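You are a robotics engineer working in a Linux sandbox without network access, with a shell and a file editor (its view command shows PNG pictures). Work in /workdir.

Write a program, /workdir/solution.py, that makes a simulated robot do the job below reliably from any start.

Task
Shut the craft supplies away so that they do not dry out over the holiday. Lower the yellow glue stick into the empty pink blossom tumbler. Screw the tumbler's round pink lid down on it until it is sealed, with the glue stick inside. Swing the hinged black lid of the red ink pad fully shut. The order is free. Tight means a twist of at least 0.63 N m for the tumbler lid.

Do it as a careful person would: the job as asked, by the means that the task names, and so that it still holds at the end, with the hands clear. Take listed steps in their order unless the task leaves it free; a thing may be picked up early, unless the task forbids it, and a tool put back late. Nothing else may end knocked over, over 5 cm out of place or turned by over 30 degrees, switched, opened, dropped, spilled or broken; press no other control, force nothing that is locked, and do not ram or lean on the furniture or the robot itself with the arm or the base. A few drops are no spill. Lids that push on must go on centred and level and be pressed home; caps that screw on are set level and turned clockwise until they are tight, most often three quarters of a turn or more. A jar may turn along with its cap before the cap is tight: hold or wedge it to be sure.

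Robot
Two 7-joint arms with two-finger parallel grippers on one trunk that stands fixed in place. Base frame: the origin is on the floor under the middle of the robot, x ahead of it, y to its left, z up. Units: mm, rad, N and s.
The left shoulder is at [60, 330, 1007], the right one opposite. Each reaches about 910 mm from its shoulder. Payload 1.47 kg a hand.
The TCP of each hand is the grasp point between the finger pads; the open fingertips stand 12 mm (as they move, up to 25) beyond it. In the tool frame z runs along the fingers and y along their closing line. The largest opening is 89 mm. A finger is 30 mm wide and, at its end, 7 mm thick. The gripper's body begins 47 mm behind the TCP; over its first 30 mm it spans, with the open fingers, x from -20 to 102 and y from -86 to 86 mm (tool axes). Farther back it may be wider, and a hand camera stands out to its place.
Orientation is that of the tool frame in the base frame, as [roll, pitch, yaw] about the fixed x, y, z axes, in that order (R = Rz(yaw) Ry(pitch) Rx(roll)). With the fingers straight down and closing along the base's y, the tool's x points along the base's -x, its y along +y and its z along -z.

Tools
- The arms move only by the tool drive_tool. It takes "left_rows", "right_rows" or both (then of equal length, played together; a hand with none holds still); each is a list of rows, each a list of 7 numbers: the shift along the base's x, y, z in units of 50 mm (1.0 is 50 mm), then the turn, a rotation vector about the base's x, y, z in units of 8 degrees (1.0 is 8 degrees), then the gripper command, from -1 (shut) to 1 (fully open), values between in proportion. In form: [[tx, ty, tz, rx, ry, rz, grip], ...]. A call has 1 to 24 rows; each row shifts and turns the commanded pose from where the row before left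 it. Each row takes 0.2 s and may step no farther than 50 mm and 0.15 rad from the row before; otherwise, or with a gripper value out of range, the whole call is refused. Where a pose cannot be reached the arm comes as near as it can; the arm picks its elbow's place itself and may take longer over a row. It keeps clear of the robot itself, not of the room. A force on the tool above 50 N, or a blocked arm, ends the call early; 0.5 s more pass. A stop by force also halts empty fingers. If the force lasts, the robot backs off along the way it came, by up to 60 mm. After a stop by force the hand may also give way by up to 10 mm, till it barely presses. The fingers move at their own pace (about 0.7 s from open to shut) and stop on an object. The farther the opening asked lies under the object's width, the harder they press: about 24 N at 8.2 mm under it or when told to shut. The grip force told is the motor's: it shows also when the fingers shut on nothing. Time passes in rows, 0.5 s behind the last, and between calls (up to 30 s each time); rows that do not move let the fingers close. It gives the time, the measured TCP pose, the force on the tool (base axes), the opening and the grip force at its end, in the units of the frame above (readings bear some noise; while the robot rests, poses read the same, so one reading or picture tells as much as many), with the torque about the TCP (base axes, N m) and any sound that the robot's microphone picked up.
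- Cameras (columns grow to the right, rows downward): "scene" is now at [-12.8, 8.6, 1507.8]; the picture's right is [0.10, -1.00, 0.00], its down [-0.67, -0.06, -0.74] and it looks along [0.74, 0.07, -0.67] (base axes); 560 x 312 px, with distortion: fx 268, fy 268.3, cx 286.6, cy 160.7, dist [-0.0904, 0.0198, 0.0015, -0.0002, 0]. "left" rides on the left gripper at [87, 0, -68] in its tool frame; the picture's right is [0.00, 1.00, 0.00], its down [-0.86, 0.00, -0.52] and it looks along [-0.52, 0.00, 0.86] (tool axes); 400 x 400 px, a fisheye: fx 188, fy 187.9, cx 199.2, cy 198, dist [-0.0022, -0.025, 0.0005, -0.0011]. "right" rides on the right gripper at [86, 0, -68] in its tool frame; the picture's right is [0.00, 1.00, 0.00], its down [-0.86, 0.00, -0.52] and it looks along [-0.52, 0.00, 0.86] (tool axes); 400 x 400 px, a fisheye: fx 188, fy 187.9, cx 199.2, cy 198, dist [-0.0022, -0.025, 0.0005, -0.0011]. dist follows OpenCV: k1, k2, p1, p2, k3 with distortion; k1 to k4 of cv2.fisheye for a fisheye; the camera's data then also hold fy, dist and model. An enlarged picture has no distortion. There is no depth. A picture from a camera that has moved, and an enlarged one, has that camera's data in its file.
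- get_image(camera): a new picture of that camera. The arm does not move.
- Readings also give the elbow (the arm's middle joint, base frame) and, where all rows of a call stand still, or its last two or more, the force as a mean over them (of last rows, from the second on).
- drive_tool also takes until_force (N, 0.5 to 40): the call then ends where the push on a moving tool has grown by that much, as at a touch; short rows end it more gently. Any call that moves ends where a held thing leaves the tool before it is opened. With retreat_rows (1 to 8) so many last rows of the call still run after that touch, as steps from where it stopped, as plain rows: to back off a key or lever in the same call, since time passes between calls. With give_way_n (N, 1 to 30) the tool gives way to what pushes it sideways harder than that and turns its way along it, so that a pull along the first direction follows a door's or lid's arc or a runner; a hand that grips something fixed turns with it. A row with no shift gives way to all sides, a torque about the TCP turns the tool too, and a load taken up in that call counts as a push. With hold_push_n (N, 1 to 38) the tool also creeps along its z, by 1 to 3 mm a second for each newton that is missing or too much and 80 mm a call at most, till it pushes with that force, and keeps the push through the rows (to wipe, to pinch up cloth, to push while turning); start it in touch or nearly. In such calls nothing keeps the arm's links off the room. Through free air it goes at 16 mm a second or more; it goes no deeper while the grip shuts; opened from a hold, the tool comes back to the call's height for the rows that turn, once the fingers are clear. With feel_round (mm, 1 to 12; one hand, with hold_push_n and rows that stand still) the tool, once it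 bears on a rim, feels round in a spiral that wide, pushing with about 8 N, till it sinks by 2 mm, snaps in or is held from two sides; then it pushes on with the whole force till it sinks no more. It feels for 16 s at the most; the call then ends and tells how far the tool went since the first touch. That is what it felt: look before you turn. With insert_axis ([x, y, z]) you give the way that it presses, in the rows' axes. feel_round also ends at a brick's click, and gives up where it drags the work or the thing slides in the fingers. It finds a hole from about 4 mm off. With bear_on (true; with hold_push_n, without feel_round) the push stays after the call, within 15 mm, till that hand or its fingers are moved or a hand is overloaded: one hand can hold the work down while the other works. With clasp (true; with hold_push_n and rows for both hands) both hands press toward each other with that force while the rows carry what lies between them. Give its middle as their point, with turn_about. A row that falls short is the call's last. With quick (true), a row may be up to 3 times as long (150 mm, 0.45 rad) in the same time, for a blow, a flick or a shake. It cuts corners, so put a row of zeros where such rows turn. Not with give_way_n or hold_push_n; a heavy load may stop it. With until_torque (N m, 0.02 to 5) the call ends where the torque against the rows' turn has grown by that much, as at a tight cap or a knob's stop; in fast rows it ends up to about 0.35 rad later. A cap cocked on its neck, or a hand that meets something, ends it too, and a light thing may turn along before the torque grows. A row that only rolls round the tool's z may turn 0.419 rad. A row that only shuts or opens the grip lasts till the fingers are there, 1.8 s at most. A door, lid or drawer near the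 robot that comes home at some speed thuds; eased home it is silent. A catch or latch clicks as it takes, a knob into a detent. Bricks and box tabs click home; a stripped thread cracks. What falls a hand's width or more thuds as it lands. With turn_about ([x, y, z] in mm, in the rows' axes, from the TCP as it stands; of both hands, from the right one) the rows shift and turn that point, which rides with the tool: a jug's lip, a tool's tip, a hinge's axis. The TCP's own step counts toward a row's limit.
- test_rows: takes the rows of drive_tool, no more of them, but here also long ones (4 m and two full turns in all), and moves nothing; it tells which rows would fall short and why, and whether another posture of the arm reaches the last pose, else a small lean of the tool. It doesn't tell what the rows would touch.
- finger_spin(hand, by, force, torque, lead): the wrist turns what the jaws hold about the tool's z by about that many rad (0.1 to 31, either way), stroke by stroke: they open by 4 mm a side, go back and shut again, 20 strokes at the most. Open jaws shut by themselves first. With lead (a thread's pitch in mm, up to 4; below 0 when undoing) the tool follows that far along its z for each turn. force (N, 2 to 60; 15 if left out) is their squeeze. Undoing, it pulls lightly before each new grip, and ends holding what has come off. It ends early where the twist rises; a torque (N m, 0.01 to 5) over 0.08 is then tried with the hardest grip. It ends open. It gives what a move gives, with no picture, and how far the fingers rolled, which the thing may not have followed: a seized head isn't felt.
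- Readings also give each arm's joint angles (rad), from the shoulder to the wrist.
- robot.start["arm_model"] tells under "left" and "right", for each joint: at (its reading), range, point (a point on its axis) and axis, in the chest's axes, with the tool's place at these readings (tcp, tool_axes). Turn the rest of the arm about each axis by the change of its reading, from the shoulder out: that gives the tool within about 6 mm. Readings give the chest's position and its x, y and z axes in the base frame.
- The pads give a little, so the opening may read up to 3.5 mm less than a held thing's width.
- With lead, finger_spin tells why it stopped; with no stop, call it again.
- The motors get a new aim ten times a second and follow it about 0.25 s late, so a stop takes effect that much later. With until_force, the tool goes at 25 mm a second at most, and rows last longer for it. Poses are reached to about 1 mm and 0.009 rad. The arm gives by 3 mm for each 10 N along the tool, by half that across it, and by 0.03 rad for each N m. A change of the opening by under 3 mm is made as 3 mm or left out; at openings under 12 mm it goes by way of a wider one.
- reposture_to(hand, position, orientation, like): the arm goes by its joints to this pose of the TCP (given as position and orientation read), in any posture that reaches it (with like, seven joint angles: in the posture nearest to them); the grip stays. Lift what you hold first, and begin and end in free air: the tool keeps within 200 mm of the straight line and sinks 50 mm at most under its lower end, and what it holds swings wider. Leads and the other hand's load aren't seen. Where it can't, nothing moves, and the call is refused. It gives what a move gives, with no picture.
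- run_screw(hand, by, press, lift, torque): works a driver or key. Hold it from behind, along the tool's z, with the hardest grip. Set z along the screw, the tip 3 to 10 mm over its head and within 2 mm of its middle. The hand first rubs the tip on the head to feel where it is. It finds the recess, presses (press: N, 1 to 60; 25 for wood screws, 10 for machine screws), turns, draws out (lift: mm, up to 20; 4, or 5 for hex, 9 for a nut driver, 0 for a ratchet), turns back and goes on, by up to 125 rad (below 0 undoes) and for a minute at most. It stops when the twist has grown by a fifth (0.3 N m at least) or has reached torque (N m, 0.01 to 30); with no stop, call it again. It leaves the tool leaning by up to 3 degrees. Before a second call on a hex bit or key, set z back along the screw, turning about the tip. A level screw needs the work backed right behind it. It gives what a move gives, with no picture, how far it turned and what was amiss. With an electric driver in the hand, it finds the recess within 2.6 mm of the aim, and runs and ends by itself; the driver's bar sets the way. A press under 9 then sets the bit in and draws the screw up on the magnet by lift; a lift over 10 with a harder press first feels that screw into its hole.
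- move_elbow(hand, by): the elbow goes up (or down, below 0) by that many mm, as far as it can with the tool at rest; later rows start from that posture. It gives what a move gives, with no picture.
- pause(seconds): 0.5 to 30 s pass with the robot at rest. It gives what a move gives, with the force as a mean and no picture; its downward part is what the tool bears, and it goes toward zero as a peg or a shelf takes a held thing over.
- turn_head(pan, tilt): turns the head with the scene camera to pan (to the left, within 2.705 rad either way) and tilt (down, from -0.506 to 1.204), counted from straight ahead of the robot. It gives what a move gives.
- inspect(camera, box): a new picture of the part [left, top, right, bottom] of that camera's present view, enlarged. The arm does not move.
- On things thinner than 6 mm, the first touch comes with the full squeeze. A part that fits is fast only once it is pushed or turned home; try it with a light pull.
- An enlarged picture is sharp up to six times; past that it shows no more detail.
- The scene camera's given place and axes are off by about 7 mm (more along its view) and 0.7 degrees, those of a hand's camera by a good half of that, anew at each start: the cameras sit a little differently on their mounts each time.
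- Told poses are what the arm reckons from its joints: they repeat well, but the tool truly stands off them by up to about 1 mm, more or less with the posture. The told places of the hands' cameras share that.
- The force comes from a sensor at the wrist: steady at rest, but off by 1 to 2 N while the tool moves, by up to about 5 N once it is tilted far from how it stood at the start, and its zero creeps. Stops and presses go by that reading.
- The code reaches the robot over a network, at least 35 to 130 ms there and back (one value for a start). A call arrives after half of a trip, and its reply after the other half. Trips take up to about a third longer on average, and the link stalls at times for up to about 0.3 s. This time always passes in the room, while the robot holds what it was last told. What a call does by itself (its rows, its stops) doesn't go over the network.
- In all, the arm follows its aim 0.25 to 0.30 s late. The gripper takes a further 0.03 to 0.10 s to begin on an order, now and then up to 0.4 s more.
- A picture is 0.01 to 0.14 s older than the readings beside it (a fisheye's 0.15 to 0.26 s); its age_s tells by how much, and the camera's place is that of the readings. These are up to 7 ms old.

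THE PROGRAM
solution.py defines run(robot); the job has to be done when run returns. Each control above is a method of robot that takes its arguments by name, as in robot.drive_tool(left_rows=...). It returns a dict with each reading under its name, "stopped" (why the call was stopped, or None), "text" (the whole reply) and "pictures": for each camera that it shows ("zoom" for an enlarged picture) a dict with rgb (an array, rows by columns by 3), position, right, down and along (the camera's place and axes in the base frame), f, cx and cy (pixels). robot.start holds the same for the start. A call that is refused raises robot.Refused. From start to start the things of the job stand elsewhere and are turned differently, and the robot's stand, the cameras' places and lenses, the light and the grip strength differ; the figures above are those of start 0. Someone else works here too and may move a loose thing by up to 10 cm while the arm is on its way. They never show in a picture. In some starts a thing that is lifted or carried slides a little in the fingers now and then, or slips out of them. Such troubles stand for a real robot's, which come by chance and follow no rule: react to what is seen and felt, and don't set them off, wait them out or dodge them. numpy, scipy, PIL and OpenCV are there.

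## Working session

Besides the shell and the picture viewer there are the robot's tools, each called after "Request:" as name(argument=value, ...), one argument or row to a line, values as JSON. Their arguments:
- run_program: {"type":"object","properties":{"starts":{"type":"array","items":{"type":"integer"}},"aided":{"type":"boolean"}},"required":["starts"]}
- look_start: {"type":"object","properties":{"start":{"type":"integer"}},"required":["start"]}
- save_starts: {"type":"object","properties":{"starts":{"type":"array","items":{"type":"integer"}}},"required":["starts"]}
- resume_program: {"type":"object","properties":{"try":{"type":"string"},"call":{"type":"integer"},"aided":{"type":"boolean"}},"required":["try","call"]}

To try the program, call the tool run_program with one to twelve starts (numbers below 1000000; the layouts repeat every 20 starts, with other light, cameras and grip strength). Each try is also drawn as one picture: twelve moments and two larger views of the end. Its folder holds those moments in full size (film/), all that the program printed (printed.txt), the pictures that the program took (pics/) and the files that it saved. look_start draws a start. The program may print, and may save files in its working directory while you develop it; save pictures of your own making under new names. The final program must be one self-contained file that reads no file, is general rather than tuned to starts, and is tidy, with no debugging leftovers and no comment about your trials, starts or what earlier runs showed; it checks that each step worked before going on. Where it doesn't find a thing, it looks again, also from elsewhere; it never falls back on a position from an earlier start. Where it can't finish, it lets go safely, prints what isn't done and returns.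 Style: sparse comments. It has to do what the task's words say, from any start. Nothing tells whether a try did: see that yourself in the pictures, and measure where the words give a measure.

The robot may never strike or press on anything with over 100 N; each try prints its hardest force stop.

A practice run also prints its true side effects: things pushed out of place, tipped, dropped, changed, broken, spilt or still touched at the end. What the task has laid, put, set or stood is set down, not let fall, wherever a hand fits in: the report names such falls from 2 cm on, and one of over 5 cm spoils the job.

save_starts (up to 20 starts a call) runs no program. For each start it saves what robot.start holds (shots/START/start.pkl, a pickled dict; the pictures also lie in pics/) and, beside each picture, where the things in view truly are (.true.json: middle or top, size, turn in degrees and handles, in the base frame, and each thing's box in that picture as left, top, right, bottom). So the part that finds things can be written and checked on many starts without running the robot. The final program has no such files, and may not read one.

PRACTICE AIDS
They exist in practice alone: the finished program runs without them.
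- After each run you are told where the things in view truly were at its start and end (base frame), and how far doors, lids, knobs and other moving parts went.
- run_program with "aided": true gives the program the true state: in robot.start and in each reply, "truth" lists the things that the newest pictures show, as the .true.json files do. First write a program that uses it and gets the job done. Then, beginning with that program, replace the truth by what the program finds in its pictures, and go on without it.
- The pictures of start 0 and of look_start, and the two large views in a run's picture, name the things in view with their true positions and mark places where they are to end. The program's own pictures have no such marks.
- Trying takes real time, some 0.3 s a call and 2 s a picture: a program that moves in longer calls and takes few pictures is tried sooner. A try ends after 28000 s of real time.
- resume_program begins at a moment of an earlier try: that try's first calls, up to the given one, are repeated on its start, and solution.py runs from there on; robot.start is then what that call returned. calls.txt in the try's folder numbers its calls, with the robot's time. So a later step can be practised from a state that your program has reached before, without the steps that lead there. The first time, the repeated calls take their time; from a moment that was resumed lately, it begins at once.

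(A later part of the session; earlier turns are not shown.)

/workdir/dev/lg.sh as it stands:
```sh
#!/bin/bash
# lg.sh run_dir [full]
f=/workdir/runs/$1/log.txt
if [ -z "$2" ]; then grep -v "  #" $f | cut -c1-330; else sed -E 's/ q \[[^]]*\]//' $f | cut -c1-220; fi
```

```bash
cd /workdir; sed -n 1,420p dev/p3_job.py
```

```text
Grasp = namedtuple('Grasp', 'arm pose opening')
# What a hand holds: where it was seen, and the pose and opening that it was taken with.
Load = namedtuple('Load', 'sight pose opening')
WIDTHS = {'tumbler': 77.0, 'lid': 86.5, 'stick': 25.0, 'lying stick': 25.0}
BULK = {'tumbler': (RIM_R, RIM_Z), 'capped tumbler': (44, RIM_Z + 13), 'lid': (44, DESK + LID_H),
        'stick': (13, DESK + STICK_H), 'lying stick': (48, DESK + 25),
        'pad': (70, DESK + 80), 'shut pad': (60, PAD_TOP)}
KINDS = {'tumbler': ('capped tumbler', 'tumbler'), 'stick': ('stick', 'lying stick'),
         'lid': ('lid',), 'pad': ('pad',)}
LEANS = np.arange(0, 0.86, 0.05)
HOVER = 65.0
LIFT = RIM_Z - DESK + 20
SEEN = 0.35


def clearance(pose, opening, things):
    """Least gap between the hand, taken as balls, and the things, taken as posts."""
    half = opening / 2
    balls = np.array([(0, s * y, z, r) for s in (1, -1) for y, z, r in
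                      ((half + 3, 8, 14), (half + 8, -16, 16), (half + 22, -45, 21))]
                     + [(0, 0, -85, 45), (78, 0, -80, 28), (0, 0, -140, 50), (0, 0, -200, 50),
                        (0, 0, -260, 75)])
    centres = pose.p + balls[:, :3] @ frame(pose).T
    gaps = [100.0]
    for thing in things:
        radius, top = BULK[thing.kind]
        aside = np.linalg.norm(centres[:, :2] - thing.xy, axis=1) - radius
        gaps.append((np.hypot(np.maximum(aside, 0), np.maximum(centres[:, 2] - top, 0)) - balls[:, 3]).min())
    return min(gaps)


def pose_with(point, offset, yaw, lean):
    """The pose that puts a point of the tool (`offset`, tool axes) on `point`."""
    pose = Pose(np.array(point, float), yaw, lean)
    return moved(pose, -frame(pose) @ offset)


def corner_pose(xy, z, yaw, lean):
    """The pose with the lower corner of the nearly shut fingertips over xy at height z."""
    return pose_with([*xy, z], [-15 if lean > 0.01 else 0, 0, 24.5], yaw, lean)


def aligned(arm, sight):
    """The yaw along a thing's axis that points away from the arm's shoulder."""
    ahead = arm.bearing(sight.xy)
    return ahead + wrap(2 * (sight.yaw - ahead)) / 2


def grasps(arm, sight):
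    """Ways for one arm to take a thing from above, as (cost, pose, opening)."""
    ahead = arm.bearing(sight.xy)
    if sight.kind == 'lying stick':
        yaw = aligned(arm, sight)
        for lean in LEANS:
            yield lean, pose_with([*sight.xy, DESK + 15 + 8 * lean], [0, 0, 12], yaw, lean), 46.0
        return
    for turn in np.arange(-2.4, 2.41, 0.3):
        for lean in LEANS[:1 if abs(turn) > 1.0 else None]:
            z, offset, opening = {'tumbler': (RIM_Z - 20 + 4 * lean, 0, WIDE),
                                  'lid': (DESK + 4 + 12.7 * np.cos(lean) + 15 * np.sin(lean), 0, WIDE),
                                  'stick': (DESK + STICK_H - 11, 13, 56.0)}[sight.kind]
            yield lean + 0.1 * abs(turn), pose_with([*sight.xy, z], [0, 0, offset], ahead + turn, lean), opening


def end_grasps(arm, sight):
    """Ways to take the stick by one end, so that the other end can be lowered far."""
    if sight.kind == 'stick':
        yield from (way for way in grasps(arm, sight) if way[1].lean < 0.62)
    elif abs((yaw := aligned(arm, sight)) - arm.bearing(sight.xy)) < 1.1:
        yield abs(yaw - arm.bearing(sight.xy)), corner_pose(sight.xy - 30 * heading(yaw), DESK + 3, yaw, 0.96), 46.0


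class Job:
    def __init__(self, robot):
        self.robot = robot
        self.right, self.left = Arm(robot, 'right'), Arm(robot, 'left')
        self.arms = (self.right, self.left)
        self.scene, self.skew, self.things = None, np.zeros(2), {}
        self.pushed_pad, self.stick_released, self.turned = None, False, 0.0

    # Seeing

    def scene_view(self, pan=0.0, tilt=0.85):
        self.robot.turn_head(pan=pan, tilt=tilt)
        pic = self.robot.start['pictures']['scene']
        rows, columns = pic['rgb'].shape[:2]
        box = np.array([pic['cx'], pic['cy']] * 2) + pic['f'] * np.array([-0.52, -0.29, 0.52, 0.29])
        box = [int(v) for v in np.clip(box, 0, [columns, rows] * 2)]
        zoom = self.robot.inspect(camera='scene', box=box)['pictures']['zoom']
        return View(zoom, mount=np.r_[self.skew, np.zeros(4)])

    def other_views(self):
        self.clear_hands()
        for pan, tilt in ((0.35, 0.9), (-0.35, 0.9), (0.0, 0.65)):
            yield self.scene_view(pan, tilt)
        for arm in self.arms:
            arm.move(Pose(np.array([620.0, 60 * arm.side, 1040]), -0.3 * arm.side, 0.5))
            view = arm.view()
            arm.park()
            yield view

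    def spot(self, view, name):
        """A thing, if it shows anywhere within reach."""
        if name == 'stick' and self.things['tumbler']:
            view.ignore_mouth(self.things['tumbler'].xy)
        for kind in KINDS[name]:
            sight = view.find(kind, np.array([660.0, 0]), (300, 520), 4.0)
            if sight.score > SEEN:
                return sight
        return None

    def survey(self):
        self.clear_hands()
        self.scene = self.scene_view()
        for name in KINDS:
            self.things[name] = self.spot(self.scene, name)
        if self.things['pad'] is None and self.pushed_pad:
            sight = self.scene.find('shut pad', self.pushed_pad.xy, 120, 4.0)
            self.things['pad'] = sight if sight.score > SEEN else None
        if self.things['tumbler'] and self.things['tumbler'].kind == 'capped tumbler':
            self.things['lid'] = None

    def need(self, name):
        """The rough place of a thing, looking from elsewhere if the survey missed it."""
        if self.things[name] is None:
            self.things[name] = next(filter(None, (self.spot(v, name) for v in self.other_views())), None)
        if self.things[name] is None:
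            raise Trouble(f'the {name} is nowhere to be seen')
        return self.things[name]

    def others(self, name):
        return [t for n, t in self.things.items() if t and n != name]

    def look(self, arm, name, close=False):
        """Find a thing again in a hand's camera, round ones to the millimetre."""
        near = self.things[name]
        kinds = KINDS[name] if name == 'stick' else [TOPS.get(near.kind, near.kind)]
        view = arm.view(close)
        sight = max((view.find(kind, near.xy, 30 if close else 110) for kind in kinds), key=lambda s: s.score)
        if sight.score < SEEN:
            raise Trouble(f'the {name} is not where it was seen')
        if sight.kind in CIRCLES:
            xy, _, agree = fit_circle([(view, view.outline(sight))], sight, view.mount)
            if agree < 0.4:
                raise Trouble(f'the outline of the {name} is unclear')
            sight = near._replace(xy=xy)
        self.things[name] = sight
        return sight

    def calibrate(self, arm):
        """Learn how the camera sits on the hand by rolling it over the tumbler."""
        tumbler, base, looks = self.things['tumbler'], arm.pose, []
        for roll in (1.5, -1.5, 0.0):
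            arm.move(base._replace(roll=roll))
            view = arm.view(close=True)
            sight = view.find(TOPS[tumbler.kind], tumbler.xy, 30)
            looks.append((view, view.outline(sight)))
        _, mount, agree = fit_circle(looks, sight, np.zeros(6), calibrate=True)
        if agree < 0.5 or np.linalg.norm(mount[:3]) > 18:
            raise Trouble('the views of the tumbler disagree')
        arm.mount = mount

    def close_in(self, name, plan, arms):
        """Hover over a thing until two looks agree on its place, and give the grasp for it."""
        rough = self.things[name]
        arm, pose, opening = plan(rough, arms)
        arm.opening = opening
        arm.fly(at_height(backed(pose, HOVER), TRAVEL_Z))
        sight = self.look(arm, name)
        off = sight.xy - rough.xy
        if sight.kind == rough.kind and np.linalg.norm(off) > 22:
            if np.linalg.norm(self.skew + off) < 45:
                self.skew = self.skew + off
            raise Trouble(f'the {name} is not where it was seen')
        for _ in range(4):
            _, pose, arm.opening = plan(sight, [arm])
            hover = backed(pose, HOVER)
            arm.move(at_height(hover, max(arm.pose.p[2], hover.p[2])), hover, step=30.0)
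            if name == 'tumbler' and arm.mount is None:
                self.calibrate(arm)
            last, sight = sight, self.look(arm, name, close=name != 'pad')
            if sight.kind != last.kind:
                arm.move(at_height(hover, TRAVEL_Z))
            elif np.linalg.norm(sight.xy - last.xy) < 4:
                return Grasp(arm, moved(pose, np.r_[sight.xy - last.xy, 0]), arm.opening)
        raise Trouble(f'the {name} does not stay in one place')

    # Handling

    def planner(self, name, ways=grasps, then=lambda pose: ()):
        """Chooses the clearest grasp from which the poses `then(pose)` are in reach too."""
        def plan(sight, arms):
            best, least = None, np.inf
            for arm in arms:
                for cost, pose, opening in ways(arm, sight):
                    cost += 0.15 * (arm.mount is None and name in ('tumbler', 'lid')) + 0.02 * arm.side
                    hover = backed(pose, HOVER)
                    if cost < least and arm.reaches(pose, at_height(hover, TRAVEL_Z), *then(pose)):
                        gap = min(clearance(p, opening, self.others(name)) for p in (pose, hover))
                        cost += 0.03 * max(0, 20 - gap)
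                        if gap > -5 and cost < least:
                            best, least = Grasp(arm, pose, opening), cost
            if best is None:
                raise OutOfReach(f'no hand can get at the {name}')
            return best
        return plan

    def take(self, name, plan, arm):
        _, pose, opening = self.close_in(name, plan, [arm])
        sight = self.things[name]
        arm.move(backed(pose, 45))
        if not arm.ease_in(pose, 2.5, tries=6 if name == 'lid' else 1):
            raise Trouble(f'the fingers met the {name} too early')
        if abs(arm.fingers(0.0) - WIDTHS[sight.kind]) > 4:
            arm.fingers(opening)
            raise Trouble(f'the {name} is not between the fingers')
        arm.load = Load(sight, arm.pose._replace(p=arm.read('position')), opening)

    @staticmethod
    def let_go(arm, opening):
        arm.fingers(opening)
        arm.load = None

    def set_down(self, arm, pose):
        """Carry the held thing level to above `pose`, lower it on to the desk and open."""
        arm.move(at_height(pose, arm.pose.p[2]), step=20.0)
        if not arm.touch(moved(pose, -10 * UP), 3.0):
            raise Trouble('there is nothing to set the thing down on')
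        self.let_go(arm, arm.load.opening)

    def free_place(self, name, misfit):
        """A bare place on the desk near a thing, with a free way there and the least misfit."""
        thing = self.things[name]
        radius, top = BULK[thing.kind]
        grid = np.moveaxis(np.mgrid[300:960:5.0, -450:450:5.0], 0, -1)
        bare = self.scene.colour('wood', grid, DESK)
        hidden = (thing.xy - self.scene.place[:2]) * (top - DESK) / (self.scene.place[2] - top)
        for share in (0, 0.5, 1):
            bare[np.linalg.norm(grid - thing.xy - share * hidden, axis=-1) < radius + 20] = 1
        # The desk's front shows below its edge, so the patch reaches further towards the robot.
        side = int(radius + 10) // 5
        bare = cv2.blur(bare, (2 * side + 1, 2 * side + 11), anchor=(side, side + 10))
        way = grid - thing.xy
        length = np.linalg.norm(way, axis=-1)
        cost = length + 10 * misfit(grid) + 4000 * np.maximum(0.98 - bare, 0)
        for other in self.others(name):
            to = other.xy - thing.xy
            share = np.clip(way @ to / (length ** 2 + 1), 0, 1)
            gap = np.linalg.norm(to - share[..., None] * way, axis=-1)
            cost += 30 * np.maximum(min(radius + BULK[other.kind][0] + 15, np.linalg.norm(to)) - gap, 0)
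        best = np.unravel_index(cost.argmin(), cost.shape)
        if bare[best] < 0.9:
            raise Trouble(f'there is no room for the {name}')
        return grid[best]

    def awkward(self, name, xy, spare):
        """By how many mm a thing at xy is too far, too near or too crowded to work on."""
        bounds = [(self.right.distance(xy), 490, 678 if name == 'tumbler' else 640)]
        if name == 'tumbler':
            bounds.append((self.left.distance(xy), 540, 830))
        bounds += [(np.linalg.norm(xy - t.xy, axis=-1), BULK[t.kind][0] + (75 if name == 'tumbler' else 100), np.inf)
                   for t in self.others(name)]
        return sum(np.maximum(np.maximum(low - d, d - high) + spare, 0) for d, low, high in bounds)

    def bring_near(self, name):
        """Carry a thing just above the desk to where the right hand can work on it."""
        place = self.free_place(name, lambda xy: self.awkward(name, xy, 16))

        def there(pose):
            return [moved(pose, np.r_[place - self.things[name].xy, 8])]

        plan = self.planner(name, grasps, there)
        arm = plan(self.things[name], self.arms).arm
        self.clear_hands(but=arm)
        self.take(name, plan, arm)
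        goal = moved(there(arm.pose)[0], -8 * UP)
        if self.things[name].kind == 'lying stick':
            goal = goal._replace(yaw=arm.bearing(place))
        arm.move(moved(arm.pose, 8 * UP))
        self.set_down(arm, goal)

    def choose_arm(self, name, plan, arms):
        """The arm for a grasp; a thing that none can take so is first brought nearer."""
        try:
            return plan(self.need(name), arms).arm
        except OutOfReach:
            self.bring_near(name)
            raise Trouble(f'the {name} had to be brought nearer') from None

    def ready_tumbler(self):
        """Have the tumbler where both hands can work on it, and measure it there."""
        for spare in (0, -8):
            tumbler = self.need('tumbler')
            if tumbler.kind == 'tumbler' and self.awkward('tumbler', tumbler.xy, spare) > 0:
                self.bring_near('tumbler')
                self.survey()
                self.need('tumbler')
            elif spare:
                return tumbler
            self.measure_tumbler()
        return self.things['tumbler']

    def measure_tumbler(self):
        def over(arm, sight):
            return ((lean, Pose(np.r_[sight.xy, RIM_Z - 8], arm.bearing(sight.xy), lean), WIDE) for lean in LEANS)

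        self.close_in('tumbler', self.planner('tumbler', over), [self.right])
        return self.things['tumbler']

    def clear_hands(self, but=None):
        """Put back whatever is held, let go and park."""
        for arm in self.arms:
            if arm is but:
                continue
            if arm.load and arm.read('width') > 15:
                self.put_back(arm)
            if arm.opening < 15:
                self.let_go(arm, arm.load.opening if arm.load else WIDE)
            arm.park()

    def put_back(self, arm):
        sight, pose, _ = arm.load
        if sight.kind == 'tumbler' or arm.pose.p[2] < pose.p[2] + 20:
            pose = at_height(arm.pose, pose.p[2])
        else:
            arm.touch(at_height(arm.pose, max(arm.pose.p[2], pose.p[2] + LIFT) + 1), 20.0)
        self.set_down(arm, pose)

    # The ink pad

    def shut_pad(self):
        def behind(arm, sight):
            yaw = aligned(arm, sight)
            for lean in LEANS[:None if np.cos(yaw - sight.yaw) > 0 else 1]:
                yield lean, corner_pose(sight.xy - 10 * heading(sight.yaw), DESK + 50, yaw, lean), 36.0

        def tip_at(pose, along, z):
            return moved(pose, np.r_[(along + 10) * heading(self.things['pad'].yaw), z - 50])

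        def sweep(pose):
            start = PAD_HINGE + 32 + 32 * np.tan(pose.lean) + (15 if pose.lean < 0.01 else 0)
            return [tip_at(pose, start, 100), tip_at(pose, start, 50), tip_at(pose, -14 if pose.lean < 0.01 else -22, 50)]

        self.survey()
        self.need('pad')
        arm, pose, _ = self.close_in('pad', self.planner('pad', behind, sweep), self.arms)
        pad = self.things['pad']
        above, low, front = sweep(pose)
        if pad.kind == 'pad':
            arm.move(at_height(above, max(above.p[2], arm.pose.p[2])), above)
            if arm.touch(low, 5.0):
                raise Trouble('the fingers met the lid of the ink pad')
            self.pushed_pad = pad
        clicks = arm.clicks
        arm.move(front, step=12.0)
        if not arm.touch(at_height(front, front.p[2] - 44), 8.0):
            raise Trouble('the lid of the ink pad was not under the fingers')
        for force in (16.0, 26.0, 36.0):
            if arm.clicks > clicks or not arm.touch(moved(arm.pose, -30 * UP), force):
                break
        arm.move(backed(pose, HOVER))
        if arm.view().find('pad', pad.xy, 60).score > 0.1:
            raise Trouble('the ink pad is still open')

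    # The glue stick

    def stick_shows_inside(self):
        arm, xy = self.right, self.things['tumbler'].xy
        arm.opening = WIDE
        arm.fly(pose_with([*xy, TRAVEL_Z], [86, 0, 0], arm.bearing(xy), 0.0))
        return arm.view().colour('yellow', (xy + ring(0, 33))[None], RIM_Z).mean() > 0.015

    def entry(self, arm):
        """The straightest pose with the fingers and the held stick centred over the tumbler."""
        stick, pose, _ = arm.load
        if stick.kind == 'stick':
            foot, axis = np.r_[stick.xy, DESK], -UP
        else:
            axis = np.r_[heading(pose.yaw), 0]
            foot = np.r_[stick.xy, DESK + STICK_R] + STICK_H / 2 * axis
        foot, axis = (foot - pose.p) @ frame(pose) * [1, 0, 1], axis @ frame(pose)
        across = STICK_R * np.array([axis[2], 0, -axis[0]])
        outline = np.array([[-15, 0, 25], [15, 0, 25], [-15, 0, -24], [15, 0, -24], foot - across, foot + across])
        xy, tilt, options = self.things['tumbler'].xy, np.arctan2(axis[0], axis[2]), []
        for lean in np.arange(-0.35, 0.46, 0.025):
            points = outline @ frame(Pose(None, 0.0, lean)).T
            middle = (points[:, 0].max() + points[:, 0].min()) / 2
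            for turn in np.arange(-2.4, 2.41, 0.3):
                yaw = arm.bearing(xy) + turn
                pose = Pose(np.r_[xy - middle * heading(yaw), RIM_Z + 16 - points[-2:, 2].min()], yaw, lean)
                if np.ptp(points[:, 0]) < 60 and arm.reaches(pose):
                    options.append((max(abs(lean), abs(lean + tilt)) + 0.05 * abs(turn), pose))
        if not options:
            raise OutOfReach('the stick cannot be brought over the tumbler')
        return min(options, key=lambda o: o[0])[1]

    def stow_stick(self):
        self.survey()
        self.ready_tumbler()
        if self.things['stick'] is None and (self.stick_released or self.stick_shows_inside()):
            return
        plan = self.planner('stick', end_grasps, lambda pose: [at_height(pose, RIM_Z + 115)])
        arm = self.choose_arm('stick', plan, self.arms)
        self.clear_hands(but=arm)
        self.take('stick', plan, arm)
        entry, xy = self.entry(arm), self.things['tumbler'].xy
        arm.move(at_height(arm.pose, entry.p[2]), entry)
        mouth = arm.view().find('mouth', xy, 60)
        if mouth.score < 0.25 or np.linalg.norm(mouth.xy - xy) > 12:
            raise Trouble('the tumbler is not under the stick')
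        if not arm.ease_in(moved(entry, -28 * UP), 0.005, tries=1):
            raise Trouble('the stick met the rim')
        arm.move(at_height(entry, RIM_Z + 5))
        arm.touch(at_height(entry, RIM_Z - 40), 3.0)
        arm.move(moved(arm.pose, 2 * UP))
        self.stick_released = True
        self.let_go(arm, 30.0)
        arm.move(at_height(arm.pose, TRAVEL_Z), step=25.0)
```

```bash
cd /workdir; sed -n '421,$p' dev/p3_job.py
```

```text
        self.clear_hands(but=self.right)
        if not self.stick_shows_inside():
            raise Trouble('the stick does not show in the tumbler')

    # The lid

    def hold_tumbler(self):
        arm, xy, others = self.left, self.things['tumbler'].xy, self.others('tumbler')
        options = [pose_with([*xy, DESK + 57], [0, 0, 5], arm.bearing(xy) + turn, np.pi / 2)
                   for turn in (0.35, 0.15, 0.55, 0.0)]
        hold = max(options, key=lambda p: min(10, *(clearance(backed(p, d), WIDE, others) for d in (0, 55, 110))))
        self.clear_hands()
        arm.reposture(Pose(np.array([560.0, 150, 1050]), 0.1, np.pi / 2), [0.6, 0.5, 0.1, 1.9, -2.6, 1.2, 2.8])
        out = backed(hold, 110)
        arm.move(at_height(out, 1000), out, backed(hold, 60), step=35.0)
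        if arm.touch(hold, 4.0) > 3 or abs(arm.fingers(0.0) - 71) > 4:
            raise Trouble('the left hand did not get hold of the tumbler')

    def lay_lid(self, plan):
        arm, xy = self.right, self.things['tumbler'].xy
        self.take('lid', plan, arm)
        lid, pose, _ = arm.load
        # Shutting centres the lid between the fingers, but not along their width.
        ahead = heading(pose.yaw)
        over = moved(pose, np.r_[xy - pose.p[:2] - ahead * (ahead @ (lid.xy - pose.p[:2])), LIFT])
        arm.move(at_height(arm.pose, over.p[2]), over)
        if not arm.ease_in(moved(over, -36 * UP), 14.0, tries=12):
            raise Trouble('the lid does not go over the neck')
        self.let_go(arm, WIDE)
        self.turned = 0.0
        arm.move(backed(arm.pose, 40), step=15.0)

    def grip_lid(self, xy, z):
        """Take the lid on the tumbler with the wrist wound back; give the idle torque reading."""
        arm = self.right
        above = Pose(np.r_[xy, RIM_Z + 42], arm.bearing(xy) + 2.6, 0.0)
        arm.move(at_height(arm.pose, max(arm.pose.p[2], above.p[2])), step=15.0)
        arm.move(above)
        if not arm.ease_in(at_height(above, z), 2.5, tries=6):
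            raise Trouble('the fingers do not get round the lid')
        idle = arm.rest()[1, 2]
        if abs(arm.fingers(0.0) - WIDTHS['lid']) > 2.5:
            raise Trouble('the lid is not between the fingers')
        return idle

    def turn_lid(self):
        """Turn clockwise under a light push for one stroke; tell if the twist rose."""
        arm, start = self.right, self.right.pose.yaw
        step = 0.1 if self.turned < 1 else 0.05
        count = int((start - arm.bearing(arm.pose.p) + 1.9) / step)
        stopped = arm.play([arm.row(turn=-step * UP)] * count, hold_push_n=6.0, until_torque=0.25)
        arm.resync()
        self.turned += start - arm.pose.yaw
        return bool(stopped)

    def tighten_lid(self, idle):
        """Turn on in small steps, pressing the tumbler to the desk, until well past tight; give the twist."""
        arm, twist = self.right, 0.0
        end = max(arm.pose.yaw - 1.2, arm.bearing(arm.pose.p) - 2.8)
        while twist < 1.32 * TIGHT and arm.pose.yaw > end:
            arm.twist(-0.035, hold_push_n=12.0)
            twist = max(twist, arm.read('ft_torque')[2] - idle)
        return twist

    def screw_lid(self):
        arm, xy, z = self.right, self.things['tumbler'].xy, RIM_Z + 6
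        for _ in range(6):
            idle = self.grip_lid(xy, z)
            if self.turn_lid():
                if self.turned < np.pi:
                    arm.twist(arm.bearing(xy) + 2.8 - arm.pose.yaw)
                    self.turned = 0.0
                elif (twist := self.tighten_lid(idle)) > 1.08 * TIGHT:
                    arm.fingers(WIDE)
                    print(f'The lid took {np.degrees(self.turned):.0f} degrees and {twist:.2f} N m.')
                    return
            arm.fingers(WIDE)
            xy, z = arm.pose.p[:2], RIM_Z + 3
        raise Trouble('the lid does not get tight')

    def seal(self):
        self.survey()
        tumbler = self.ready_tumbler()
        plan = self.planner('lid', grasps, lambda pose: [
            moved(pose, LIFT * UP), moved(pose, np.r_[tumbler.xy - self.things['lid'].xy, LIFT])])
        if tumbler.kind == 'tumbler':
            self.choose_arm('lid', plan, [self.right])
        self.hold_tumbler()
        if self.measure_tumbler().kind == 'tumbler':
            self.lay_lid(plan)
        self.screw_lid()
        self.survey()
        if self.need('tumbler').kind != 'capped tumbler':
            raise Trouble('the lid does not show on the tumbler')

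    def attempt(self, step, tries=8):
        for _ in range(tries):
            try:
                step()
                return True
            except (Trouble, self.robot.Refused) as trouble:
                print(f'{step.__name__}: {trouble}')
        return False


def run(robot):
    job = Job(robot)
    done = {'shutting the ink pad': job.attempt(job.shut_pad),
            'stowing the glue stick': job.attempt(job.stow_stick)}
    done['sealing the tumbler'] = done['stowing the glue stick'] and job.attempt(job.seal)
    done['clearing the hands'] = job.attempt(job.clear_hands)
    missing = [name for name, ok in done.items() if not ok]
    print('Not done: ' + ', '.join(missing) if missing else 'All done.')
```

```bash
cd /workdir; dev/lg.sh 021_start15 | head -80; ls runs/021_start15/pics | head -80
```

```text
   7.8 survey capped tumbler [732. -12.] s=0.37 err=[ -8. -12.] | stick [724. 108.] s=0.81 err=[  4. -12.] | None | pad [684. 236.] s=0.83 yaw=-2 err=[  0. -14.] skew [0. 0.] padlid 100.6 truelid [[700.0, -150.0, 751.0], 0] truestick [[720.0, 120.0, 788.0], 0]
  11.2 look left high pad [686. 254.] s=0.69 yaw=-2 err=[2. 4.]
  13.4 look left high pad [686. 254.] s=0.70 yaw=0 err=[2. 4.]
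  13.4 grasp pad left [688.5 253.9 815.9] yaw -0.03 lean 0.10
  32.3 survey capped tumbler [732. -12.] s=0.37 err=[ -8. -12.] | stick [724. 108.] s=0.81 err=[  4. -12.] | None | shut pad [686. 236.] s=0.98 yaw=0 err=[  1. -14.] skew [0. 0.] padlid -0.0 truelid [[700.0, -150.0, 751.0], 0] truestick [[720.0, 120.0, 788.0], 0]
  36.3    fit cap score 0.41 agree 0.03 [752.  -82.2]
  36.3 PRINT stow_stick: the outline of the tumbler is unclear
  39.8 survey capped tumbler [732. -12.] s=0.38 err=[ -8. -12.] | stick [724. 108.] s=0.81 err=[  4. -12.] | None | shut pad [686. 236.] s=0.98 yaw=0 err=[  1. -14.] skew [0. 0.] padlid -0.0 truelid [[700.0, -150.0, 751.0], 0] truestick [[720.0, 120.0, 788.0], 0]
  43.6    fit cap score 0.41 agree 0.04 [738.4 -81.6]
  43.6 PRINT stow_stick: the outline of the tumbler is unclear
  47.1 survey capped tumbler [732. -12.] s=0.37 err=[ -8. -12.] | stick [724. 108.] s=0.81 err=[  4. -12.] | None | shut pad [686. 236.] s=0.98 yaw=0 err=[  1. -14.] skew [0. 0.] padlid -0.0 truelid [[700.0, -150.0, 751.0], 0] truestick [[720.0, 120.0, 788.0], 0]
  52.0    fit cap score 0.41 agree 0.04 [751.1 -81.9]
  52.0 PRINT stow_stick: the outline of the tumbler is unclear
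  55.9 survey capped tumbler [732. -12.] s=0.38 err=[ -8. -12.] | stick [724. 108.] s=0.82 err=[  4. -12.] | None | shut pad [686. 236.] s=0.98 yaw=0 err=[  1. -14.] skew [0. 0.] padlid -0.0 truelid [[700.0, -150.0, 751.0], 0] truestick [[720.0, 120.0, 788.0], 0]
  61.3    fit cap score 0.41 agree 0.03 [743.6 -81.6]
  61.3 PRINT stow_stick: the outline of the tumbler is unclear
  64.8 survey capped tumbler [732. -12.] s=0.37 err=[ -8. -12.] | stick [724. 108.] s=0.82 err=[  4. -12.] | None | shut pad [686. 236.] s=0.98 yaw=0 err=[  1. -14.] skew [0. 0.] padlid -0.0 truelid [[700.0, -150.0, 751.0], 0] truestick [[720.0, 120.0, 788.0], 0]
  69.3    fit cap score 0.41 agree 0.03 [746.  -81.7]
  69.3 PRINT stow_stick: the outline of the tumbler is unclear
  72.8 survey capped tumbler [732. -12.] s=0.37 err=[ -8. -12.] | stick [724. 108.] s=0.82 err=[  4. -12.] | None | shut pad [686. 236.] s=0.98 yaw=0 err=[  1. -14.] skew [0. 0.] padlid -0.0 truelid [[700.0, -150.0, 751.0], 0] truestick [[720.0, 120.0, 788.0], 0]
  77.5    fit cap score 0.41 agree 0.03 [752.6 -81. ]
  77.5 PRINT stow_stick: the outline of the tumbler is unclear
  80.9 survey capped tumbler [732. -12.] s=0.38 err=[ -8. -12.] | stick [724. 108.] s=0.82 err=[  4. -12.] | None | shut pad [686. 236.] s=0.98 yaw=0 err=[  1. -14.] skew [0. 0.] padlid -0.0 truelid [[700.0, -150.0, 751.0], 0] truestick [[720.0, 120.0, 788.0], 0]
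  84.7    fit cap score 0.41 agree 0.04 [751.6 -81.9]
  84.7 PRINT stow_stick: the outline of the tumbler is unclear
  88.2 survey capped tumbler [732. -12.] s=0.37 err=[ -8. -12.] | stick [724. 108.] s=0.81 err=[  4. -12.] | None | shut pad [686. 236.] s=0.98 yaw=0 err=[  1. -14.] skew [0. 0.] padlid -0.0 truelid [[700.0, -150.0, 751.0], 0] truestick [[720.0, 120.0, 788.0], 0]
  92.2    fit cap score 0.41 agree 0.02 [745.7 -82.4]
  92.2 PRINT stow_stick: the outline of the tumbler is unclear
  95.7 survey capped tumbler [732. -12.] s=0.37 err=[ -8. -12.] | stick [724. 108.] s=0.81 err=[  4. -12.] | None | shut pad [686. 236.] s=0.98 yaw=0 err=[  1. -14.] skew [0. 0.] padlid -0.0 truelid [[700.0, -150.0, 751.0], 0] truestick [[720.0, 120.0, 788.0], 0]
  99.7    fit cap score 0.41 agree 0.03 [746.8 -83. ]
  99.7 PRINT stow_stick: the outline of the tumbler is unclear
 103.2 survey capped tumbler [732. -12.] s=0.38 err=[ -8. -12.] | stick [724. 108.] s=0.81 err=[  4. -12.] | None | shut pad [686. 236.] s=0.98 yaw=0 err=[  1. -14.] skew [0. 0.] padlid -0.0 truelid [[700.0, -150.0, 751.0], 0] truestick [[720.0, 120.0, 788.0], 0]
 107.1    fit cap score 0.41 agree 0.01 [761.6 -77.6]
 107.1 PRINT stow_stick: the outline of the tumbler is unclear
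 110.8 survey capped tumbler [732. -12.] s=0.37 err=[ -8. -12.] | stick [724. 108.] s=0.82 err=[  4. -12.] | None | shut pad [686. 236.] s=0.98 yaw=0 err=[  1. -14.] skew [0. 0.] padlid -0.0 truelid [[700.0, -150.0, 751.0], 0] truestick [[720.0, 120.0, 788.0], 0]
 117.0 PRINT stow_stick: the tumbler is not where it was seen
 121.2 survey capped tumbler [732. -12.] s=0.38 err=[ -8. -12.] | stick [724. 108.] s=0.81 err=[  4. -12.] | None | shut pad [686. 236.] s=0.98 yaw=0 err=[  1. -14.] skew [0. 0.] padlid -0.0 truelid [[700.0, -150.0, 751.0], 0] truestick [[720.0, 120.0, 788.0], 0]
 126.6    fit cap score 0.40 agree 0.06 [746.6 -80.5]
 126.6 PRINT stow_stick: the outline of the tumbler is unclear
 126.6 PRINT False
 130.1 survey capped tumbler [732. -12.] s=0.37 err=[ -8. -12.] | stick [724. 108.] s=0.81 err=[  4. -12.] | None | shut pad [686. 236.] s=0.98 yaw=0 err=[  1. -14.] skew [0. 0.] padlid -0.0 truelid [[700.0, -150.0, 751.0], 0] truestick [[720.0, 120.0, 788.0], 0]
 130.1 END cpu 13.2
000_left.json
000_left.png
000_right.json
000_right.png
000_scene.json
000_scene.png
005_zoom.json
005_zoom.png
007_left.json
007_left.png
010_left.json
010_left.png
019_left.json
019_left.png
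024_zoom.json
024_zoom.png
026_right.json
026_right.png
030_zoom.json
030_zoom.png
032_right.json
032_right.png
036_zoom.json
036_zoom.png
040_right.json
040_right.png
043_zoom.json
043_zoom.png
047_right.json
047_right.png
050_zoom.json
050_zoom.png
053_right.json
053_right.png
056_zoom.json
056_zoom.png
060_right.json
060_right.png
063_zoom.json
063_zoom.png
066_right.json
066_right.png
069_zoom.json
069_zoom.png
072_right.json
072_right.png
075_zoom.json
075_zoom.png
078_right.json
078_right.png
081_zoom.json
081_zoom.png
084_right.json
084_right.png
087_zoom.json
087_zoom.png
091_right.json
091_right.png
094_zoom.json
094_zoom.png
098_right.json
098_right.png
101_zoom.json
101_zoom.png
```

```bash
cd /workdir; dev/lg.sh 021_start10 | head -100; cat dev/data.py dev/mont.py dev/t5.py
```

```text
   7.9 survey tumbler [ 632. -100.] s=0.83 err=[-8.  0.] | stick [620.  16.] s=0.87 err=[ 0. -4.] | lid [ 600. -252.] s=0.93 err=[ 0. -2.] | pad [580. 146.] s=0.84 yaw=-2 err=[-4. -4.] skew [0. 0.] padlid 100.6 truelid [[600.0, -250.0, 751.0], 0] truestick [[620.0, 20.0, 788.0], 0]
  11.6 look left high pad [586. 148.] s=0.75 yaw=0 err=[ 2. -2.]
  13.9 look left high pad [586. 150.] s=0.76 yaw=0 err=[2. 0.]
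  13.9 grasp pad left [576.  150.  814.5] yaw 0.00 lean 0.00
  32.8 survey tumbler [ 632. -100.] s=0.82 err=[-8.  0.] | stick [620.  16.] s=0.87 err=[ 0. -4.] | lid [ 600. -252.] s=0.93 err=[ 0. -2.] | shut pad [580. 144.] s=0.98 yaw=0 err=[-5. -5.] skew [0. 0.] padlid -0.0 truelid [[600.0, -250.0, 751.0], 0] truestick [[620.0, 20.0, 788.0], 0]
  37.3    fit mouth score 1.00 agree 0.98 [642.5 -94. ]
  37.3 look right high tumbler [642.5 -94. ] s=0.82 err=[2.5 6. ]
  45.5    fit mouth score 1.00 agree 0.92 [ 640.1 -100.8]
  45.5 mount right [-1.9  5.9 -4.3  0.   0.1 -0. ]
  45.5    fit mouth score 1.00 agree 1.00 [ 639.9 -100.9]
  45.5 look right close tumbler [ 639.9 -100.9] s=0.82 err=[-0.1 -0.9]
  47.1    fit mouth score 1.00 agree 1.00 [ 640.2 -101. ]
  47.1 look right close tumbler [ 640.2 -101. ] s=0.82 err=[ 0.2 -1. ]
  47.1 grasp tumbler right [ 640.2 -101.   874. ] yaw 0.38 lean 0.00
  50.2 look right high stick [622.  18.] s=0.73 err=[ 2. -2.]
  52.2 look right close stick [620.  18.] s=0.83 err=[ 0. -2.]
  52.2 grasp stick right [620.  18. 839.] yaw 0.85 lean 0.00
  60.6 entry right [ 640.2 -101.   998. ] yaw 0.38 lean 0.00
  60.6 DROP at row 4 of 9
  63.2 PRINT stow_stick: dropped on purpose
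  66.4 survey tumbler [ 632. -100.] s=0.82 err=[-8.  0.] | lying stick [564. -24.] s=0.83 yaw=-146 err=[-6. -7.] | lid [ 600. -252.] s=0.93 err=[ 0. -2.] | shut pad [580. 144.] s=0.98 yaw=0 err=[-5. -5.] skew [0. 0.] padlid -0.0 truelid [[600.0, -250.0, 751.0], 0] truestick [[570.0, -17.0, 753.0], 90]
  66.4 place tumbler [ 660. -125.]
  70.4    fit mouth score 1.00 agree 0.99 [ 640.9 -101.5]
  70.4 look right high tumbler [ 640.9 -101.5] s=0.82 err=[ 0.9 -1.5]
  72.0    fit mouth score 1.00 agree 0.97 [ 640.  -100.9]
  72.0 look right close tumbler [ 640.  -100.9] s=0.82 err=[-0.  -0.9]
  72.0 grasp tumbler right [ 640.  -100.9  862. ] yaw 0.37 lean 0.00
  89.7 survey tumbler [ 652. -128.] s=0.86 err=[-8. -3.] | lying stick [564. -24.] s=0.83 yaw=-146 err=[-6. -7.] | lid [ 600. -252.] s=0.93 err=[ 0. -2.] | shut pad [580. 144.] s=0.97 yaw=0 err=[-5. -5.] skew [0. 0.] padlid -0.0 truelid [[600.0, -250.0, 751.0], 0] truestick [[570.0, -17.0, 753.0], 90]
  93.7    fit mouth score 1.00 agree 0.98 [ 660.6 -127. ]
  93.7 look right high tumbler [ 660.6 -127. ] s=0.86 err=[ 0.6 -2. ]
  95.3    fit mouth score 1.00 agree 1.00 [ 660.3 -126.1]
  95.3 look right close tumbler [ 660.3 -126.1] s=0.86 err=[ 0.3 -1.1]
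  95.3 grasp tumbler right [ 660.3 -126.1  874. ] yaw 0.33 lean 0.00
  99.5 look right high lying stick [566. -20.] s=0.87 yaw=-144 err=[-4. -3.]
 102.1 look right close lying stick [566. -20.] s=0.93 yaw=-144 err=[-4. -3.]
 102.1 grasp stick right [532.5 -44.4 769.3] yaw 0.63 lean 0.96
 109.8 entry right [ 660.3 -126.7  993.2] yaw 1.53 lean -0.30
 109.8 DROP at row 2 of 22
 111.2 PRINT stow_stick: dropped on purpose
 120.6 survey tumbler [ 652. -128.] s=0.86 err=[-8. -3.] | lying stick [536. -50.] s=0.82 yaw=-142 err=[-5. -6.] | lid [ 600. -252.] s=0.93 err=[ 0. -2.] | shut pad [580. 144.] s=0.97 yaw=0 err=[-5. -5.] skew [0. 0.] padlid -0.0 truelid [[600.0, -250.0, 751.0], 0] truestick [[541.0, -44.0, 753.0], 90]
 125.5    fit mouth score 1.00 agree 1.00 [ 660.7 -126.1]
 125.5 look right high tumbler [ 660.7 -126.1] s=0.86 err=[ 0.7 -1.1]
 127.9    fit mouth score 1.00 agree 1.00 [ 660.3 -126. ]
 127.9 look right close tumbler [ 660.3 -126. ] s=0.86 err=[ 0.3 -1. ]
 127.9 grasp tumbler right [ 660.3 -126.   874. ] yaw 0.33 lean 0.00
 127.9 place stick [525. -50.]
 130.0 look right high lying stick [536. -48.] s=0.77 yaw=-140 err=[-5. -4.]
 132.4 PRINT stow_stick: the stick is not where it was seen
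 137.9 survey tumbler [ 652. -128.] s=0.86 err=[-8. -3.] | lying stick [536. -50.] s=0.82 yaw=-142 err=[-5. -6.] | lid [ 600. -252.] s=0.93 err=[ 0. -2.] | shut pad [580. 144.] s=0.97 yaw=0 err=[-5. -5.] skew [0. 0.] padlid -0.0 truelid [[600.0, -250.0, 751.0], 0] truestick [[541.0, -44.0, 753.0], 90]
 142.7    fit mouth score 1.00 agree 0.99 [ 660.6 -125.7]
 142.7 look right high tumbler [ 660.6 -125.7] s=0.86 err=[ 0.6 -0.7]
 145.1    fit mouth score 1.00 agree 1.00 [ 659.9 -125.8]
 145.1 look right close tumbler [ 659.9 -125.8] s=0.86 err=[-0.1 -0.8]
 145.1 grasp tumbler right [ 659.9 -125.8  874. ] yaw 0.33 lean 0.00
 145.1 place stick [530. -40.]
 147.2 look right high lying stick [536. -48.] s=0.77 yaw=-140 err=[-5. -4.]
 150.4 PRINT stow_stick: the stick is not where it was seen
 155.7 survey tumbler [ 652. -128.] s=0.86 err=[-8. -3.] | lying stick [536. -50.] s=0.82 yaw=-142 err=[-5. -6.] | lid [ 600. -252.] s=0.93 err=[ 0. -2.] | shut pad [580. 144.] s=0.97 yaw=0 err=[-5. -5.] skew [0. 0.] padlid -0.0 truelid [[600.0, -250.0, 751.0], 0] truestick [[541.0, -44.0, 753.0], 90]
 160.5    fit mouth score 1.00 agree 1.00 [ 660.  -126.6]
 160.5 look right high tumbler [ 660.  -126.6] s=0.86 err=[-0.  -1.6]
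 162.1    fit mouth score 1.00 agree 1.00 [ 660.1 -125.6]
 162.1 look right close tumbler [ 660.1 -125.6] s=0.86 err=[ 0.1 -0.6]
 162.1 grasp tumbler right [ 660.1 -125.6  874. ] yaw 0.33 lean 0.00
 162.1 place stick [530. -40.]
 164.2 look right high lying stick [534. -48.] s=0.77 yaw=-138 err=[-7. -4.]
 166.6 look right close lying stick [534. -50.] s=0.35 yaw=-140 err=[-7. -6.]
 166.6 grasp stick right [534. -50. 767.] yaw 0.73 lean 0.00
 179.4 PRINT stow_stick: the stick had to be brought nearer
 184.9 survey tumbler [ 652. -128.] s=0.86 err=[-8. -3.] | lying stick [532. -42.] s=0.87 yaw=-148 err=[-6. -5.] | lid [ 600. -252.] s=0.93 err=[ 0. -2.] | shut pad [580. 144.] s=0.97 yaw=0 err=[-5. -5.] skew [0. 0.] padlid -0.0 truelid [[600.0, -250.0, 751.0], 0] truestick [[538.0, -37.0, 753.0], 90]
 190.9    fit mouth score 1.00 agree 1.00 [ 660.3 -125.5]
 190.9 look right high tumbler [ 660.3 -125.5] s=0.86 err=[ 0.3 -0.5]
 193.4    fit mouth score 1.00 agree 1.00 [ 660.2 -125.5]
 193.4 look right close tumbler [ 660.2 -125.5] s=0.86 err=[ 0.2 -0.5]
 193.4 grasp tumbler right [ 660.2 -125.5  874. ] yaw 0.33 lean 0.00
 193.4 place stick [530. -40.]
 195.6 look right high lying stick [534. -40.] s=0.77 yaw=-146 err=[-4. -3.]
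 198.0 PRINT stow_stick: the stick is not where it was seen
 203.4 survey tumbler [ 652. -128.] s=0.86 err=[-8. -3.] | lying stick [532. -42.] s=0.87 yaw=-148 err=[-6. -5.] | lid [ 600. -252.] s=0.93 err=[ 0. -2.] | shut pad [580. 144.] s=0.97 yaw=0 err=[-5. -5.] skew [0. 0.] padlid -0.0 truelid [[600.0, -250.0, 751.0], 0] truestick [[538.0, -37.0, 753.0], 90]
 207.3    fit mouth score 1.00 agree 1.00 [ 660.7 -126.3]
 207.3 look right high tumbler [ 660.7 -126.3] s=0.86 err=[ 0.7 -1.3]
 208.9    fit mouth score 1.00 agree 1.00 [ 660.  -125.8]
 208.9 look right close tumbler [ 660.  -125.8] s=0.86 err=[-0.  -0.8]
 208.9 grasp tumbler right [ 660.  -125.8  874. ] yaw 0.33 lean 0.00
 208.9 place stick [530. -40.]
 211.8 look right high lying stick [534. -40.] s=0.77 yaw=-146 err=[-4. -3.]
 214.2 PRINT stow_stick: the stick is not where it was seen
 219.5 survey tumbler [ 652. -128.] s=0.86 err=[-8. -3.] | lying stick [532. -42.] s=0.87 yaw=-148 err=[-6. -5.] | lid [ 600. -252.] s=0.93 err=[ 0. -2.] | shut pad [580. 144.] s=0.97 yaw=0 err=[-5. -5.] skew [0. 0.] padlid -0.0 truelid [[600.0, -250.0, 751.0], 0] truestick [[538.0, -37.0, 753.0], 90]
 223.5    fit mouth score 1.00 agree 1.00 [ 660.4 -126.2]
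 223.5 look right high tumbler [ 660.4 -126.2] s=0.86 err=[ 0.4 -1.2]
 225.1    fit mouth score 1.00 agree 1.00 [ 660.1 -125.9]
 225.1 look right close tumbler [ 660.1 -125.9] s=0.86 err=[ 0.1 -0.9]
 225.1 grasp tumbler right [ 660.1 -125.9  874. ] yaw 0.33 lean 0.00
 225.1 place stick [530. -40.]
 227.3 look right high lying stick [534. -40.] s=0.78 yaw=-148 err=[-4. -3.]
 230.4 PRINT stow_stick: the stick is not where it was seen
 235.9 survey tumbler [ 652. -124.] s=0.86 err=[-8.  1.] | lying stick [532. -42.] s=0.87 yaw=-148 err=[-6. -5.] | lid [ 600. -252.] s=0.93 err=[ 0. -2.] | shut pad [580. 144.] s=0.97 yaw=0 err=[-5. -5.] skew [0. 0.] padlid -0.0 truelid [[600.0, -250.0, 751.0], 0] truestick [[538.0, -37.0, 753.0], 90]
 239.8    fit mouth score 1.00 agree 1.00 [ 660.4 -126. ]
 239.8 look right high tumbler [ 660.4 -126. ] s=0.86 err=[ 0.4 -1. ]
 241.4    fit mouth score 1.00 agree 1.00 [ 660.  -126.1]
 241.4 look right close tumbler [ 660.  -126.1] s=0.86 err=[ 0.  -1.1]
import pickle, glob, numpy as np
def recs():
    out = {}
    for f in sorted(glob.glob('/workdir/runs/009_*/rec.pkl') + glob.glob('/workdir/runs/010_*/rec.pkl')):
        s = int(f.split('start')[1].split('/')[0]); d = pickle.load(open(f, 'rb'))
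        out[s] = {e['tag']: e for e in d['log']}; out[s]['start'] = d['start']
    return dict(sorted(out.items()))
def pic(path):
    import json
    from PIL import Image
    path = path if path.startswith('/') else '/workdir/runs/' + path
    path = path.replace('.png', '')
    d = json.load(open(path + '.json')); d['rgb'] = np.array(Image.open(path + '.png').convert('RGB'))
    return d
import sys
from PIL import Image, ImageDraw
out=sys.argv[1]; cols=int(sys.argv[2]); sc=float(sys.argv[3]); fs=sys.argv[4:]
ims=[Image.open(f).convert('RGB') for f in fs]
ims=[i.resize((int(i.width*sc),int(i.height*sc)),Image.BICUBIC) for i in ims]
w=max(i.width for i in ims); h=max(i.height for i in ims)
M=Image.new('RGB',(w*cols,h*((len(ims)+cols-1)//cols)))
for k,i in enumerate(ims):
    ImageDraw.Draw(i).text((2,2),fs[k].replace('runs/','').replace('pics/','')[-34:],fill=(255,255,0))
    M.paste(i,((k%cols)*w,(k//cols)*h))
M.save(out)
import sys; sys.path.insert(0,'dev')
from p1_vision import *; from data import *
from PIL import Image
rows=[]
for p in sys.argv[2:]:
    v = View(pic(p))
    ims=[v.pic['rgb']]+[np.repeat((v.masks[k]*255).astype(np.uint8)[...,None],3,2) for k in sys.argv[1].split(',')]
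    ims=[cv2.resize(i,(400,int(400*i.shape[0]/i.shape[1]))) for i in ims]
    rows.append(np.hstack(ims))
Image.fromarray(np.vstack(rows)).save('pics/a.png')
```

```bash
cd /workdir; python3 dev/t5.py pink,pale,dim,wood 021_start15/pics/024_zoom 021_start15/pics/026_right 021_start10/pics/005_zoom
```

```text
(no output)
```

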